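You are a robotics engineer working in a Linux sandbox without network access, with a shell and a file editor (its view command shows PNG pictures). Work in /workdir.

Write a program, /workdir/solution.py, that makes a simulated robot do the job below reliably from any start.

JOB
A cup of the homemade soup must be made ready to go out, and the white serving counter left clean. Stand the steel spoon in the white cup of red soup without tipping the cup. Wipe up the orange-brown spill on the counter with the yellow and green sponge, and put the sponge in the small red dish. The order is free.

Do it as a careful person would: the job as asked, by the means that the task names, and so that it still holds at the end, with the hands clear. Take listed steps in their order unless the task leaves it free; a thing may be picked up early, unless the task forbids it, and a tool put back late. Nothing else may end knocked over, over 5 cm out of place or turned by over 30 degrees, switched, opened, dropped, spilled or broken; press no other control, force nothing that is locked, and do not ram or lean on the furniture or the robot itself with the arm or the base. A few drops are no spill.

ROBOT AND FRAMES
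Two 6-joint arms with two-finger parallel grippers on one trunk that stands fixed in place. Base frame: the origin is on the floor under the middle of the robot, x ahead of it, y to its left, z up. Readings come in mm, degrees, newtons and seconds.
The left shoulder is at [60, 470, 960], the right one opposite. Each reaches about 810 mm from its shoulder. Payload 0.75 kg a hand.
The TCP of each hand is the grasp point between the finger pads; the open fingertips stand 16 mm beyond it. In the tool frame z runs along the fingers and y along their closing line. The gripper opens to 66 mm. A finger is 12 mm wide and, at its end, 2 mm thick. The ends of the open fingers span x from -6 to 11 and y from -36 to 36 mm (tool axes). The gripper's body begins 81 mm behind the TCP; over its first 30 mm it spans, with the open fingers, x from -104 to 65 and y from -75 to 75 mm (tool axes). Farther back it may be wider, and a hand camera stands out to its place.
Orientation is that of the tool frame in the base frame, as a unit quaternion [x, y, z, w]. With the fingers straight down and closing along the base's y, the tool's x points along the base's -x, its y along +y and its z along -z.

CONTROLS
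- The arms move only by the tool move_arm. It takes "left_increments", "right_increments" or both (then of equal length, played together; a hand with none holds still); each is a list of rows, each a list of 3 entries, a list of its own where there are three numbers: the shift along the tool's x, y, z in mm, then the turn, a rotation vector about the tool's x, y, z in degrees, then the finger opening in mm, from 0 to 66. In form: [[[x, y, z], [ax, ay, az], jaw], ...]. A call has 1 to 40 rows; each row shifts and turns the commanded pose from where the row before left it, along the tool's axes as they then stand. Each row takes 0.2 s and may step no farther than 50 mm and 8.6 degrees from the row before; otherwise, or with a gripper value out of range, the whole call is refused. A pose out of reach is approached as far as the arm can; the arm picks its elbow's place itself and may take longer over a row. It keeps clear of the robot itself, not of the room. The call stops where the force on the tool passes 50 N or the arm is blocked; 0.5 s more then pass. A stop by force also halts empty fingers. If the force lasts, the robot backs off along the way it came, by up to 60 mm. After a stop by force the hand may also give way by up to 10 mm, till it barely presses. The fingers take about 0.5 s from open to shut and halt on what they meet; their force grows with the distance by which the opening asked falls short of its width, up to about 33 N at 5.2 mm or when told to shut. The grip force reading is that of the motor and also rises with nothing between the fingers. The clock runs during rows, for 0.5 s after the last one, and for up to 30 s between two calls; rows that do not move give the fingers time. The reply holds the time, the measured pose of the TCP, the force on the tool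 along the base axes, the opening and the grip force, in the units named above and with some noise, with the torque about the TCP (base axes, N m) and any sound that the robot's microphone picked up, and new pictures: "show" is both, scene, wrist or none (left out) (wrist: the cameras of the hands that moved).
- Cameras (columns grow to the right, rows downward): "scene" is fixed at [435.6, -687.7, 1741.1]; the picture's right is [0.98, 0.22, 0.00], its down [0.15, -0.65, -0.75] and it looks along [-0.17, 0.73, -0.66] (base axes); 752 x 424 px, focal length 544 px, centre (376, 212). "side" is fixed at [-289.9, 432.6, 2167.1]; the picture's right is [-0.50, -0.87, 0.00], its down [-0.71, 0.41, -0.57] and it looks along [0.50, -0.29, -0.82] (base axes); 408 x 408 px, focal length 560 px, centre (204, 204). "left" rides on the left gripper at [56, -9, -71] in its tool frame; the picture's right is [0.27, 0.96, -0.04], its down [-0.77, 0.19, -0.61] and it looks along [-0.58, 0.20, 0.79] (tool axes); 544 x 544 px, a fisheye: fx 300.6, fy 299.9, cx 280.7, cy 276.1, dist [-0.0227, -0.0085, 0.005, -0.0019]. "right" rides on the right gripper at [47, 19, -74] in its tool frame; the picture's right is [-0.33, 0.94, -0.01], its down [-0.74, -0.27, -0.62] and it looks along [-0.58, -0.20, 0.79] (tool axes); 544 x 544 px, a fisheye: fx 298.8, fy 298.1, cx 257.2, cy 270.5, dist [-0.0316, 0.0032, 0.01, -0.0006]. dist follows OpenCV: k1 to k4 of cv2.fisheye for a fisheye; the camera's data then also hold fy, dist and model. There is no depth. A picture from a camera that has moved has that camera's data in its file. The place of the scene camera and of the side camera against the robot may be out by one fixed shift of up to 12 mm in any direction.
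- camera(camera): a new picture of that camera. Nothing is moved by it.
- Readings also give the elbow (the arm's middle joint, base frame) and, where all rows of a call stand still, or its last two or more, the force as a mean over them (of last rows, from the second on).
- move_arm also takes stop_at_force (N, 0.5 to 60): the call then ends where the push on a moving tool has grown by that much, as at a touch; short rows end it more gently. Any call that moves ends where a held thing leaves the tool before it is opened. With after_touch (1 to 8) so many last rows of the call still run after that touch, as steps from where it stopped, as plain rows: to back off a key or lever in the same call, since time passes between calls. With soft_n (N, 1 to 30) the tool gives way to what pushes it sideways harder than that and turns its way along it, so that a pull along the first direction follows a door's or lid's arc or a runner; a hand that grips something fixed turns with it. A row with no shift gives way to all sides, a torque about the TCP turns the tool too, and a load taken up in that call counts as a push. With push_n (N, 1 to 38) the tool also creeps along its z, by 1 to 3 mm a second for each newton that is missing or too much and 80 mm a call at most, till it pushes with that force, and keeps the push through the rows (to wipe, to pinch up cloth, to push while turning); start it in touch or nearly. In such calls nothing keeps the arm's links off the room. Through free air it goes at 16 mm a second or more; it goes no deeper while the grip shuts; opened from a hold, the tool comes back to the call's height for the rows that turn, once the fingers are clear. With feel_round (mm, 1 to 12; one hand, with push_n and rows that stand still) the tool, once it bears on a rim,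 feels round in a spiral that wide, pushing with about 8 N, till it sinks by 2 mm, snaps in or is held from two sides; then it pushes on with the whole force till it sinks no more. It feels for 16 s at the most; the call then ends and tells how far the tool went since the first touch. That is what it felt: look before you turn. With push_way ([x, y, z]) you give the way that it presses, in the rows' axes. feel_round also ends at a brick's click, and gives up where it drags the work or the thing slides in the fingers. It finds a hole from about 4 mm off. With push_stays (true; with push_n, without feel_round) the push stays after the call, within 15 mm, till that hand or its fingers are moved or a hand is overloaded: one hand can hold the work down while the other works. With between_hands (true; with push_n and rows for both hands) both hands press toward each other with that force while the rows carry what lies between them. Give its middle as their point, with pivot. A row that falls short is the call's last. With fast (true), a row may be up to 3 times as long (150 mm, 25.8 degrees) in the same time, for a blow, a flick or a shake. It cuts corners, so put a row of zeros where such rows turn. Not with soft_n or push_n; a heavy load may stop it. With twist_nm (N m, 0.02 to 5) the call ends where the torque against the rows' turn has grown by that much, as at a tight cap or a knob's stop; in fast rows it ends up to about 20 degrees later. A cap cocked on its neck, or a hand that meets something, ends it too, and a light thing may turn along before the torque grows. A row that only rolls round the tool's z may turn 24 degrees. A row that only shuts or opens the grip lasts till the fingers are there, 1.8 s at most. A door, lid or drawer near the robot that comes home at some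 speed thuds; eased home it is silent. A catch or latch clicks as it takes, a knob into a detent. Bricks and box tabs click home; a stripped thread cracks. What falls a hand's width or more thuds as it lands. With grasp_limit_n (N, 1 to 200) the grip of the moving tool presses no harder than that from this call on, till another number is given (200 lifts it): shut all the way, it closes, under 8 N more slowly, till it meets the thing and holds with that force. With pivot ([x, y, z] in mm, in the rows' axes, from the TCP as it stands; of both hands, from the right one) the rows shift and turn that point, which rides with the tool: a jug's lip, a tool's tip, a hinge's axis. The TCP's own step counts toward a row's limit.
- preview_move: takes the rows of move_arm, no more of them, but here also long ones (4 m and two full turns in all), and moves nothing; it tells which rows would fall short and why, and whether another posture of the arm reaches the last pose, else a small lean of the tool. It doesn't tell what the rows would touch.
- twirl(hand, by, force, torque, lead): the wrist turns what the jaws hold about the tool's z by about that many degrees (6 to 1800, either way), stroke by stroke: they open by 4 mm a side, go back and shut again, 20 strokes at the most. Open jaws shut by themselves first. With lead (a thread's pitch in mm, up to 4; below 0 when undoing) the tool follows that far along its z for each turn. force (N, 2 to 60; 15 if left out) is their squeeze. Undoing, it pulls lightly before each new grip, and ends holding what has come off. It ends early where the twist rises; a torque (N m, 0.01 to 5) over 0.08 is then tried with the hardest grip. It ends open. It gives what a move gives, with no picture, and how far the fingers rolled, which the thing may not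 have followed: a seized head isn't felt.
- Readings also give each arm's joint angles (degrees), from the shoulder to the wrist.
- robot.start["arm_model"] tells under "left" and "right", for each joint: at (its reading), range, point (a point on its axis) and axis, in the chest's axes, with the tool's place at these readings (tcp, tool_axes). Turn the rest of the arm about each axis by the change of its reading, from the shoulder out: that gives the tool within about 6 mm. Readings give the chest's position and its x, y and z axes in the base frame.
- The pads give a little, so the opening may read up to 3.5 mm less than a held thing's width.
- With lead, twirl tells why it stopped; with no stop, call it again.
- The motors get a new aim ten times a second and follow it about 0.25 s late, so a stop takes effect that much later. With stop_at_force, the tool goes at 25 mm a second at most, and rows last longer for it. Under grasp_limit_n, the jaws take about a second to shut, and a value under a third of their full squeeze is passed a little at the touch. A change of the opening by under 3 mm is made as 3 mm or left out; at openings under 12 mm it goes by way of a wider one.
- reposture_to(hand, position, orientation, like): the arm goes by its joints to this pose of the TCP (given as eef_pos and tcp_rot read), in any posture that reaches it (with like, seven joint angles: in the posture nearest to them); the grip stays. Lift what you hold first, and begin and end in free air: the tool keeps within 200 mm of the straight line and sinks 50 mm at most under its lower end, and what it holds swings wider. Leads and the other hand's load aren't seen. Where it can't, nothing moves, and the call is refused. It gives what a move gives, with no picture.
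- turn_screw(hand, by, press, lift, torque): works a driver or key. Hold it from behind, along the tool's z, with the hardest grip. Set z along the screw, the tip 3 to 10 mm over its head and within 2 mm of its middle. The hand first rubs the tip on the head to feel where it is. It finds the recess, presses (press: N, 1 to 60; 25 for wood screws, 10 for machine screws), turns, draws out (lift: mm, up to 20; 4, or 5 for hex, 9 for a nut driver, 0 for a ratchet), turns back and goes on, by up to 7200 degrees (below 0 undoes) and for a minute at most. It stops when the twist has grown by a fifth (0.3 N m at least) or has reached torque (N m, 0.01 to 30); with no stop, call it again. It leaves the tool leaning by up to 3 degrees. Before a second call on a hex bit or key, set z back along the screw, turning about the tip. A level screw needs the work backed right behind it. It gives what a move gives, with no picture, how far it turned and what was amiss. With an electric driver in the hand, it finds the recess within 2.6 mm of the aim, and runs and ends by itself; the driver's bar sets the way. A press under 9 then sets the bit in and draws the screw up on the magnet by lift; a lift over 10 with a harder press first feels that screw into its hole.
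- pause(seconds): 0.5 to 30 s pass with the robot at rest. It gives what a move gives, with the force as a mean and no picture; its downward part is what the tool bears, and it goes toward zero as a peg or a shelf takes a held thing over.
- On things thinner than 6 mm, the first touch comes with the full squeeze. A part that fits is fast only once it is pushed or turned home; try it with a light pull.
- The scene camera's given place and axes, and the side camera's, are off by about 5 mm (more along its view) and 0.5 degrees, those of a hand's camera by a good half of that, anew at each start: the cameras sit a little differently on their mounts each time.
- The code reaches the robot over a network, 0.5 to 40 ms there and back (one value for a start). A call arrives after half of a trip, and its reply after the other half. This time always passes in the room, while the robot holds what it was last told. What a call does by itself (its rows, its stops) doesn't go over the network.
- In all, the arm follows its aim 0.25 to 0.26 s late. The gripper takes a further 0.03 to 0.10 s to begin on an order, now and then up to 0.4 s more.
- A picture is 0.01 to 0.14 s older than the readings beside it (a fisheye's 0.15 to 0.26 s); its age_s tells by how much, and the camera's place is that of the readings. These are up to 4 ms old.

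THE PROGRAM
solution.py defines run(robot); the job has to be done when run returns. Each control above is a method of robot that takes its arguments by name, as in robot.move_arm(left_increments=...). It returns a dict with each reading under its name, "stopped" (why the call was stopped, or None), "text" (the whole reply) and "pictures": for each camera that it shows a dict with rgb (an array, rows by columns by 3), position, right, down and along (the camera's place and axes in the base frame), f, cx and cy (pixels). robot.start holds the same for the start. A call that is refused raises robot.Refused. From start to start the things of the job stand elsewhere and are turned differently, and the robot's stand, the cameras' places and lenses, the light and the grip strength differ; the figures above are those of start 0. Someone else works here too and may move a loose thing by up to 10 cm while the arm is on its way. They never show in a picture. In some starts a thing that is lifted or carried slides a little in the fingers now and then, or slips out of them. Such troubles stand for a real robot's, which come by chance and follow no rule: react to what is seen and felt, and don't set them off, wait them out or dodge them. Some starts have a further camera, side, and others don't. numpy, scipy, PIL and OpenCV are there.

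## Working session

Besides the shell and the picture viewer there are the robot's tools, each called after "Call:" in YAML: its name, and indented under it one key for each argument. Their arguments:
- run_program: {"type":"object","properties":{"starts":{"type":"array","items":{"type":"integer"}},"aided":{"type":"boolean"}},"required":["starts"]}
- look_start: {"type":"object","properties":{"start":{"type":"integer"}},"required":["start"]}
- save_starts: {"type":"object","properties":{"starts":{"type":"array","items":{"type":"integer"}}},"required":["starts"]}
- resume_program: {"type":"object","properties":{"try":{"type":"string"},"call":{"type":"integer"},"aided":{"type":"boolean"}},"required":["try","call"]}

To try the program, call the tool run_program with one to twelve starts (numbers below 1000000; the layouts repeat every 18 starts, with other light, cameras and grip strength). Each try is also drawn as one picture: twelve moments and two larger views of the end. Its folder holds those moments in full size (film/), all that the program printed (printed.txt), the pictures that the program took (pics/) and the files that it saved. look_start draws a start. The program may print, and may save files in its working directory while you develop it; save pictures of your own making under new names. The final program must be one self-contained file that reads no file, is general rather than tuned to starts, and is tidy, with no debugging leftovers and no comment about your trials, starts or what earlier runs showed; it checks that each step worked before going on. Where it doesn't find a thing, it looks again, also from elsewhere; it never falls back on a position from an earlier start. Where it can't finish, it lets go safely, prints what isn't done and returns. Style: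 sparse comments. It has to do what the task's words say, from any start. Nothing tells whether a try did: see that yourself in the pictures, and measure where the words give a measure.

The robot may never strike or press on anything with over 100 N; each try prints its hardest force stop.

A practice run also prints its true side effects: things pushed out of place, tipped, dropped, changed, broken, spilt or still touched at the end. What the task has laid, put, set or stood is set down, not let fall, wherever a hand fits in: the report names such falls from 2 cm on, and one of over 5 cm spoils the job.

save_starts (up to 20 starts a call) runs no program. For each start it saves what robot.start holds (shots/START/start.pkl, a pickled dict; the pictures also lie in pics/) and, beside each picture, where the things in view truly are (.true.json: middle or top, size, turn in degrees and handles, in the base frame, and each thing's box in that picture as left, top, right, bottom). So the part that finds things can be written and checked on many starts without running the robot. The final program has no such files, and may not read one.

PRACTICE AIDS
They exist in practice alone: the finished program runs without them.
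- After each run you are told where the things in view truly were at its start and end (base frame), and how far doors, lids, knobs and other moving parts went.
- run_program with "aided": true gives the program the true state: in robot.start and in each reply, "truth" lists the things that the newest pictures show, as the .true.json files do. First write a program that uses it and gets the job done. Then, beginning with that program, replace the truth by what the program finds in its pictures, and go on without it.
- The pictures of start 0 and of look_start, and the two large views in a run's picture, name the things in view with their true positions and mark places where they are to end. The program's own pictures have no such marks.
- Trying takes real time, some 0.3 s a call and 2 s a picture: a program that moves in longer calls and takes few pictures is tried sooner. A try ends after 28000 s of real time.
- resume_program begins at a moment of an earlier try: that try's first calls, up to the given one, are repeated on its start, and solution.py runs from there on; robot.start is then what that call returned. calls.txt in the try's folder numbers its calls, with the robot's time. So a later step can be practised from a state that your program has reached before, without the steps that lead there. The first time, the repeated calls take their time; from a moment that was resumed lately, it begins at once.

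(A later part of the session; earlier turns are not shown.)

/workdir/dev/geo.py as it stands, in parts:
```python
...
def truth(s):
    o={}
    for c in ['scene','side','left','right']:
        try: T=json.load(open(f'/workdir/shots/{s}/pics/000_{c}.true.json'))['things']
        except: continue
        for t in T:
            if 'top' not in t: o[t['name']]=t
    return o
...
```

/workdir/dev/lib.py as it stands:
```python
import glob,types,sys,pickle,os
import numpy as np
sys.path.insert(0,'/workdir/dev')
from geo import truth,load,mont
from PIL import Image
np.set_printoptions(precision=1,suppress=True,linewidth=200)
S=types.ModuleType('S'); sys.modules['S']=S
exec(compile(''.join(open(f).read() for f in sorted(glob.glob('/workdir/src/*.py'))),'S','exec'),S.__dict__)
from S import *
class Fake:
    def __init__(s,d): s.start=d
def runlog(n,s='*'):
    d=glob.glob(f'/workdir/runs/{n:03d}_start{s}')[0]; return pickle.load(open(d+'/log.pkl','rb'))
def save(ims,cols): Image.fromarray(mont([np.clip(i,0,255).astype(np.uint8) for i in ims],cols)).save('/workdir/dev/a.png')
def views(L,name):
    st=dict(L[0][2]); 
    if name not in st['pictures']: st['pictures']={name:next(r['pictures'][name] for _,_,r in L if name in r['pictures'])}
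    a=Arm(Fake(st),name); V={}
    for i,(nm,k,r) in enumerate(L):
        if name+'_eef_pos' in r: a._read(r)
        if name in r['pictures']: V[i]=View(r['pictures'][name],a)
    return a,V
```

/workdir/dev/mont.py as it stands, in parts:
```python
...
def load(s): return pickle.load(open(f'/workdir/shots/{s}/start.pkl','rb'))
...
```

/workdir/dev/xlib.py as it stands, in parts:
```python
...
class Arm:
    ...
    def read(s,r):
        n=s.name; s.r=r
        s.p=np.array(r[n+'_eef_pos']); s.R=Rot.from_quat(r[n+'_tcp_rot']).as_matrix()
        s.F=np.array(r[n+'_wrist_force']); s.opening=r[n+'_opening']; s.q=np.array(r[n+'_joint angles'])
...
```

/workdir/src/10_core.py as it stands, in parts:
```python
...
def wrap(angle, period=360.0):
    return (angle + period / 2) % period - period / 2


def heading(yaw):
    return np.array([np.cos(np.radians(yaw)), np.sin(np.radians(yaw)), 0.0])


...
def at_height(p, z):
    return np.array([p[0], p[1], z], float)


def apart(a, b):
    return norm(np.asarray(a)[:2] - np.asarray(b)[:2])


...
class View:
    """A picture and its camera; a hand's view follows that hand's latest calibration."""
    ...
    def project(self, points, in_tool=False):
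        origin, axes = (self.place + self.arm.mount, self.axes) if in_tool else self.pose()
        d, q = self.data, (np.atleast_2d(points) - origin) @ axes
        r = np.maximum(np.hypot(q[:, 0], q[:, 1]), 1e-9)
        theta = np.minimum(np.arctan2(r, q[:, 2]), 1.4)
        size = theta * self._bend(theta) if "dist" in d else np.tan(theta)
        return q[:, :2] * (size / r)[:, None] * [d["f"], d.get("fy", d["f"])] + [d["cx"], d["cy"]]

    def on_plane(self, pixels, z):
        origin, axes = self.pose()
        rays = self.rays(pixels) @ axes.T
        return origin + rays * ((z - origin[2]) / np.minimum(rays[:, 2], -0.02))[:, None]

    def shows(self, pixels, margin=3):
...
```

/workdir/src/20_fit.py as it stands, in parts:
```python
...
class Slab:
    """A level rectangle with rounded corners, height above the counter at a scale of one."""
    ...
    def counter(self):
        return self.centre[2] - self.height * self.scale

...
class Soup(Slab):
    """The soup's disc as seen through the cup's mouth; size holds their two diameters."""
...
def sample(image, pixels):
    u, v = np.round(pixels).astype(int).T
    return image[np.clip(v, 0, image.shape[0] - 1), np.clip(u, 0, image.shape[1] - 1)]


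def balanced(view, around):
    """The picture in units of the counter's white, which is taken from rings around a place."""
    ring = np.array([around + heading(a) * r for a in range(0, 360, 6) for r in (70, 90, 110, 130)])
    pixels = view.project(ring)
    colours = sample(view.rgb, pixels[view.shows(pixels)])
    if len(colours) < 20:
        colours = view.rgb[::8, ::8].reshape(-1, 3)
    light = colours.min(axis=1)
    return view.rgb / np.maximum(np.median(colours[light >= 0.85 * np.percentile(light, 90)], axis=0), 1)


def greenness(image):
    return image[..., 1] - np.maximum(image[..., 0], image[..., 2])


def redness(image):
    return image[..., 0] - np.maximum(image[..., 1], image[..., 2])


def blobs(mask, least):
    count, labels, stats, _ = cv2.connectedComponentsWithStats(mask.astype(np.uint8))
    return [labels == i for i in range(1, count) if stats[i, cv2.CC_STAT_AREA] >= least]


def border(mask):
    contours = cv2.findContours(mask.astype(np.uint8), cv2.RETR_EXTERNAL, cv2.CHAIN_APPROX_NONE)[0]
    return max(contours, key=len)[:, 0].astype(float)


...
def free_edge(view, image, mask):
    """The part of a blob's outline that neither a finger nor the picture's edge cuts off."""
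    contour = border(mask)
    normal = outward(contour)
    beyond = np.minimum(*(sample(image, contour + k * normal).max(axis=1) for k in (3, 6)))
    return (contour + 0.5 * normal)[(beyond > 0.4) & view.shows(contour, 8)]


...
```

View /workdir/dev/a.png

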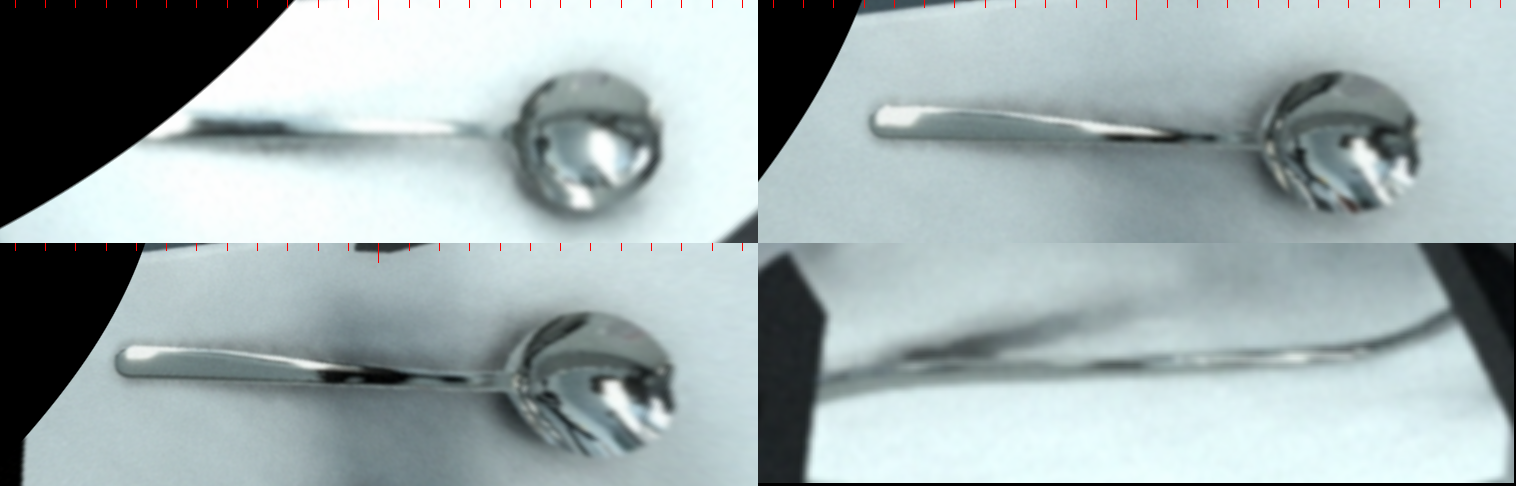

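```bash
cd /workdir; cat > src/30_find.py <<'E'

# ---------------------------------------------------------------- finding things

SPONGE = Slab(None, 0.0, None, (95.0, 65.0), 8.0, 31.0)
DISH = Slab(None, 0.0, None, (143.0, 98.0), 20.0, 12.5)
SOUP = Soup(None, 0.0, None, (76.0, 82.0), 0.0, 42.0)
SPOON_LENGTH = 177.0


@dataclass
class Spoon:
    centre: np.ndarray
    yaw: float          # from the handle toward the bowl
    score: float


@dataclass
class Stain:
    centre: np.ndarray
    points: np.ndarray


def extent(points):
    """Middle, yaw and the two sides of the smallest rectangle round some points."""
    (x, y), (a, b), yaw = cv2.minAreaRect(points[:, :2].astype(np.float32))
    return np.array([x, y, points[0, 2]]), yaw if a >= b else yaw + 90, np.array([max(a, b), min(a, b)])


def find_slab(view, model, near, radius, least=0.6):
    """The sponge, dish or soup within radius of a place on the counter, with its outline in pixels."""
    image = balanced(view, near, radius)
    colour = greenness(image) if model.usual == SPONGE.usual else redness(image)
    strength, purity = (0.045, 0.17) if model.usual == SPONGE.usual else (0.18, 0.33)
    z, best = near[2] + model.height, None
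    for mask in blobs((colour > strength) & (colour > purity * image.max(axis=2)), 60):
        mask = ndimage.binary_dilation(mask, iterations=3) & (colour > np.percentile(colour[mask], 35) / 2)
        mask = max(blobs(mask, 1), key=np.sum)
        centre, yaw, size = extent(view.on_plane(border(mask), z))
        r, g, b = np.median(image[mask], axis=0)
        ratio = size / model.usual
        if isinstance(model, Soup):
            right_hue, ratio = g - b > 0.08 * (r - b), np.minimum(ratio * [1, 2], ratio[0])
        else:
            right_hue = model.usual == SPONGE.usual or g - b < 0.12 * (r - b)
        if not right_hue or apart(centre, near) > radius or ratio.min() < least or ratio.max() > 1.45:
            continue
        pixels = free_edge(view, image, mask)
        free = len(pixels) / len(border(mask))
        cost = np.abs(np.log(ratio)).sum() - free + apart(centre, near) / radius / 2
        if free > 0.35 and len(pixels) > 15 and (best is None or cost < best[0]):
            best = cost, replace(model, centre=centre, yaw=yaw, size=size), pixels
    return best and best[1:]


def top_view(view, near, radius, z, cell):
    """The balanced picture laid on a level plane; gives it with the place of every cell."""
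    steps = np.arange(-radius, radius + cell, cell)
    x, y = np.meshgrid(near[0] + steps, near[1] + steps)
    places = np.stack([x, y, np.full_like(x, z)], axis=2)
    pixels = view.project(places.reshape(-1, 3))
    pixels[~view.shows(pixels)] = -10
    return cv2.remap(balanced(view, near, radius), pixels.astype(np.float32).reshape(*x.shape, 2), None,
                     cv2.INTER_LINEAR), places


def background(image, cells):
    return cv2.medianBlur(np.clip(image * 190, 1, 255).astype(np.uint8), int(cells) | 1) / np.float32(190)


def bare(image):
    """Where the colour is that of the bare counter."""
    light = image.max(axis=-1)
    return (light > 0.58) & (light - image.min(axis=-1) < 0.13 * light)


def find_stains(view, near, radius, least):
    """Orange-brown patches of at least so many square mm on the counter, the largest first."""
    cell = 1.0 if radius < 200 else 2.0
    image, places = top_view(view, near, radius + 60, near[2], cell)
    clean = bare(image).astype(np.float32)[..., None]
    window = (int(110 / cell) | 1,) * 2
    white = (cv2.blur(image * clean, window) + 0.01) / (cv2.blur(clean, window)[..., None] + 0.01)
    r, g, b = np.moveaxis(image / white, 2, 0)
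    vivid = (greenness(image) > 0.06) | (redness(image) > 0.3) | ((r - b > 0.58 * r) & (r > 0.3))
    tan = (r - b > 0.11 * r) & (r - g > 0.15 * (r - b)) & (r - g < 0.75 * (r - b)) & (g > 0.42)
    tan &= ~ndimage.binary_dilation(vivid, iterations=int(7 / cell))
    stains = []
    for mask in blobs(ndimage.binary_opening(tan), least / cell ** 2):
        ring = ndimage.binary_dilation(mask, iterations=int(8 / cell)) & ~ndimage.binary_dilation(mask, iterations=2)
        points = places[mask]
        if (apart(points.mean(axis=0), near) < radius and clean[ring].mean() > 0.45
                and np.percentile(((r - b) / np.maximum(r, 0.01))[mask], 90) > 0.15):
            stains.append(Stain(extent(points)[0], points))
    return sorted(stains, key=lambda stain: -len(stain.points))


def spoon_parts(yaw, cell):
    """Masks of the bowl, the halves of the handle and the bare counter beside these."""
    steps = np.arange(-104, 104 + cell, cell)
    x, y = np.meshgrid(steps, steps)
    c, s, _ = heading(yaw)
    u, v = x * c + y * s, np.abs(y * c - x * s)
    bowl = np.hypot(u - 65, v) - 23
    handle = np.maximum(v - np.interp(u, [-70, 30], [5.5, 2.5]), np.abs(u + 24) - 64.5)
    gap = np.minimum(bowl, handle)
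    beside = (gap > 2 + cell) & (gap < 13)
    parts = (bowl < 0, (handle < 0) & (u < -25), (handle < 0) & (u >= -25), beside & (u > 35), beside & (u <= 35))
    return [(part / part.sum()).astype(np.float32) for part in parts]


def find_spoon(view, near, radius, yaw=None):
    """The spoon, by its shape in the glints and dark lines that steel makes on the plain counter."""
    cell = 2.0 if yaw is None else 1.0
    image, places = top_view(view, near, radius + 104, near[2] + 9, cell)
    plain = background(image, 70 / cell)
    grey = image.mean(axis=2) / plain.mean(axis=2)
    detail = cv2.GaussianBlur(np.abs(grey - cv2.GaussianBlur(grey, (0, 0), 3.5 / cell)), (0, 0), 1.2 / cell)
    marks = np.clip(np.maximum((detail - 0.012) / 0.05, (np.abs(grey - 1) - 0.15) / 0.2), 0, 1).astype(np.float32)
    foreign = ~bare(plain) | (np.ptp(image / plain, axis=2) > 0.2) | (image.max(axis=2) == 0)
    foreign |= ndimage.binary_opening(image.max(axis=2) < 0.4, np.ones((int(26 / cell),) * 2))
    steel, cluttered = marks * ~foreign, np.where(foreign, np.float32(0.7), marks)
    best = None
    for angle in np.arange(0, 360, 5.0) if yaw is None else yaw + np.arange(-7, 7.5, 1.0):
        bowl, end, neck, round_bowl, round_handle = (
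            cv2.matchTemplate(source, part, cv2.TM_CCORR)
            for source, part in zip([steel] * 3 + [cluttered] * 2, spoon_parts(angle, cell)))
        parts = np.array([bowl - round_bowl, end - round_handle, neck - round_handle])
        score = (parts.mean(axis=0) + parts.min(axis=0)) / 2
        i, j = np.unravel_index(np.argmax(score), score.shape)
        if best is None or score[i, j] > best.score:
            best = Spoon(at_height(places[i + int(104 / cell), j + int(104 / cell)], near[2]), angle, score[i, j])
    if best.score < 0.25:
        return None
    return best if yaw is not None else find_spoon(view, best.centre, 10, best.yaw) or best

E
python3 - <<'E'
s=open('src/20_fit.py').read()
i=s.index("def balanced("); j=s.index("def greenness")
s=s[:i]+'''def balanced(view, around, radius):
    """The picture in units of the counter's white, which is taken from rings around a place."""
    rings = np.array([around + heading(a) * r for a in range(0, 360, 6)
                      for r in np.linspace(60, np.clip(radius, 130, 300), 6)])
    pixels = view.project(rings)
    colours = sample(view.rgb, pixels[view.shows(pixels)])
    if len(colours) < 30:
        colours = view.rgb[::8, ::8].reshape(-1, 3)
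    light = colours.min(axis=1)
    return view.rgb / np.maximum(np.median(colours[light >= 0.8 * np.percentile(light, 90)], axis=0), 1)


'''+s[j:]
open('src/20_fit.py','w').write(s)
E
cd dev; cat > t7.py <<'E'
from lib import *
import time
from multiprocessing import Pool
cv2.setNumThreads(1)
def one(s):
    d=load(s); T={**truth(s%18),**truth(s)}; z=T['soup spoon']['foot_top_z'][0]; line=f'{s:2d}'
    for c in ('scene','side'):
        if c not in d['pictures']: continue
        v=View(d['pictures'][c]); near=np.array([400,250,z if len(sys.argv)<2 else 950.]); o=[]
        def e(x,n): return '-' if x is None else '?' if n not in T else '%d'%apart(x.centre,T[n]['centre'])
        for m,n in((SPONGE,'sponge'),(DISH,'red sponge dish'),(SOUP,'soup cup')):
            r=find_slab(v,m,near,720); o.append(e(r and r[0],n))
        sp=find_spoon(v,near,620); o.append(e(sp,'soup spoon')+('' if not sp else '/%d/%.2f'%(wrap(sp.yaw-T['soup spoon']['yaw']),sp.score)))
        o.append(','.join('%d@%d'%(len(x.points)*4,apart(x.centre,T['sponge']['centre'])) for x in find_stains(v,near,620,500)))
        line+=' | '+' '.join(o).ljust(32)
    return line
t=time.time()
print('\n'.join(Pool(2).map(one,range(36)))); print(time.time()-t)
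E
python3 t7.py | sed 's/  */ /g'
```

```text
 0 | 12 13 6 5/3/0.62 3684@130,1012@43 | 3 37 9 6/-2/0.67 3760@123,1052@26
 1 | 11 13 5 16/3/0.68 3136@127,1528@47 | 6 5 8 - 3180@115 
 2 | 6 5 - 19/2/0.53 4196@124 | 8 11 12 7/2/0.63 4412@103 
 3 | 7 7 15 13/3/0.65 2532@167 | 14 14 5 17/4/0.54 3584@163 
 4 | 9 ? 7 10/3/0.63 3524@114 | 2 ? 5 2/-2/0.28 3396@120,1756@24
 5 | 9 8 4 6/1/0.72 3276@124,2160@19 | 6 6 8 4/2/0.66 876@146,536@49 
 6 | 13 13 9 703/-180/0.51 3564@151,1592@32 | 12 10 11 14/1/0.70 3476@145 
 7 | 13 13 15 429/166/0.51 3784@104 | 17 14 7 9/1/0.62 3808@111 
 8 | 18 14 9 752/177/0.49 3092@102 | 17 15 - 838/90/0.28 3308@27,3120@101
 9 | 1 2 11 13/1/0.57 3072@111,524@39 | 5 3 5 25/175/0.33 3036@111 
10 | 24 16 23 20/-3/0.64 3620@128 | 8 9 - - 3780@131 
11 | 16 16 6 11/3/0.55 3808@128,1480@51 | 15 16 2 4/-1/0.69 3564@125,2600@28
12 | 34 36 20 25/1/0.71 3532@142 | 9 9 15 526/169/0.33 3768@119,820@21
13 | 7 5 8 5/4/0.53 3472@122 | 13 12 5 14/3/0.65 3480@135,708@47
14 | 12 10 11 16/0/0.58 3876@129,652@46 | 7 4 5 - 3768@113 
15 | 13 12 ? 604/-1/0.50 3164@140 | 17 20 ? 13/2/0.62 3136@155,2092@32
16 | 8 11 14 17/1/0.35 3148@110 | 19 22 9 19/0/0.56 3188@117,1636@39
17 | 8 10 ? 2/-1/0.66 4364@122,1064@40 | 15 12 ? 15/-5/0.38 4460@126,2452@34
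18 | 5 3 9 953/-171/0.51 3596@123,1904@31 | 7 27 6 6/-3/0.65 3608@114,864@29
19 | 12 11 - 17/3/0.58 2912@126,2112@41 | 5 2 2 - 2416@111 
20 | 5 2 6 619/176/0.50 4344@112 | 21 21 9 15/4/0.68 4280@127 
21 | 11 11 17 567/2/0.50 3596@165 | 7 8 2 12/7/0.28 3652@149 
22 | 8 ? 3 537/-168/0.49 3592@125,3336@20 | 7 ? 13 7/4/0.56 3760@128 
23 | 17 16 10 16/1/0.73 3120@134,2388@33 | 1 4 6 2/0/0.71 1772@134 
24 | 12 12 5 8/-1/0.72 3516@162,1452@44 | 6 7 9 7/1/0.56 3452@153,1456@35 
25 | 7 6 6 7/2/0.75 3984@98 | 5 3 0 - 3980@98 
26 | 6 6 18 9/2/0.53 3280@123,1100@21 | 11 14 2 4/0/0.45 3272@125,1348@47
27 | 7 7 12 836/175/0.51 3184@113,2576@28 | 7 4 1 1/-3/0.34 3064@106 
28 | 22 25 12 11/-1/0.73 3540@145 | 4 10 1 4/-2/0.66 3592@127,604@32
29 | 15 13 5 17/2/0.59 3772@126,1496@47 | 10 13 12 6/-2/0.58 3832@124,1236@33
30 | 14 11 9 18/3/0.68 3668@126 | 1 0 18 10/2/0.55 3536@118 
31 | 17 17 15 16/3/0.68 3248@140 | 20 20 2 17/2/0.26 3176@29,3104@142
32 | 8 8 12 10/-1/0.67 3804@112,876@31 | 11 9 10 14/-2/0.53 3708@113 
33 | 32 37 ? 21/3/0.62 3172@170,2300@47 | 8 9 ? 672/0/0.50 3388@159,2588@26
34 | 22 18 19 682/-69/0.49 2976@85 | 6 6 4 6/-5/0.63 3372@101 
35 | 10 4 ? 11/-2/0.73 4144@109,816@28 | 6 7 ? 6/-2/0.68 4252@119,576@23 
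90.01794457435608
```

```bash
cd /workdir/dev; cat > t8.py <<'E'
from lib import *
ims=[]
for s,c in [(8,'side'),(22,'scene'),(31,'side'),(27,'scene'),(6,'scene'),(7,'scene'),(15,'scene'),(18,'scene'),(20,'scene'),(21,'scene'),(33,'side'),(34,'scene')]:
    d=load(s); T={**truth(s%18),**truth(s)}; z=T['soup spoon']['foot_top_z'][0]
    v=View(d['pictures'][c]); near=np.array([400,250,z]); im=balanced(v,near,620)
    def crop(p):
        u=v.project(p)[0]; return cv2.resize(cv2.getRectSubPix(v.rgb,(110,110),tuple(u)),None,fx=1.3,fy=1.3)
    if s in(8,22,31,27):
        print(s,[(len(x.points),(np.median(sample(im,v.project(x.points)),0)*100).round()) for x in find_stains(v,near,620,500)])
        ims.append(crop(T['sponge']['centre']))
    if s not in(31,8):
        sp=find_spoon(v,near,620); k=find_spoon(v,at_height(T['soup spoon']['centre'],z),40); print(s,sp.centre,round(sp.score,2),k and round(k.score,2))
        ims+= [crop(sp.centre),crop(T['soup spoon']['centre'])]
save(ims,8)
E
python3 t8.py | sed 's/array//g; s/, dtype=float32//g'
```

```text
8 [(827, ([78., 70., 42.])), (780, ([89., 78., 65.]))]
22 [(898, ([90., 76., 65.])), (834, ([65., 58., 34.]))]
22 [799. 776. 952.] 0.49 0.41
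31 [(794, ([62., 56., 31.])), (776, ([79., 69., 58.]))]
27 [(796, ([91., 77., 63.])), (644, ([64., 58., 33.]))]
27 [858. 579. 969.] 0.51 0.46
6 [887. 452. 930.] 0.51 0.42
7 [817. -74. 919.] 0.51 0.35
15 [897. 333. 923.] 0.5 0.5
18 [886. 639. 950.] 0.51 None
20 [881. 254. 935.] 0.5 0.45
21 [940.  85. 981.] 0.5 0.48
33 [883. 466. 923.] 0.5 0.51
34 [876. 274. 965.] 0.49 None
```

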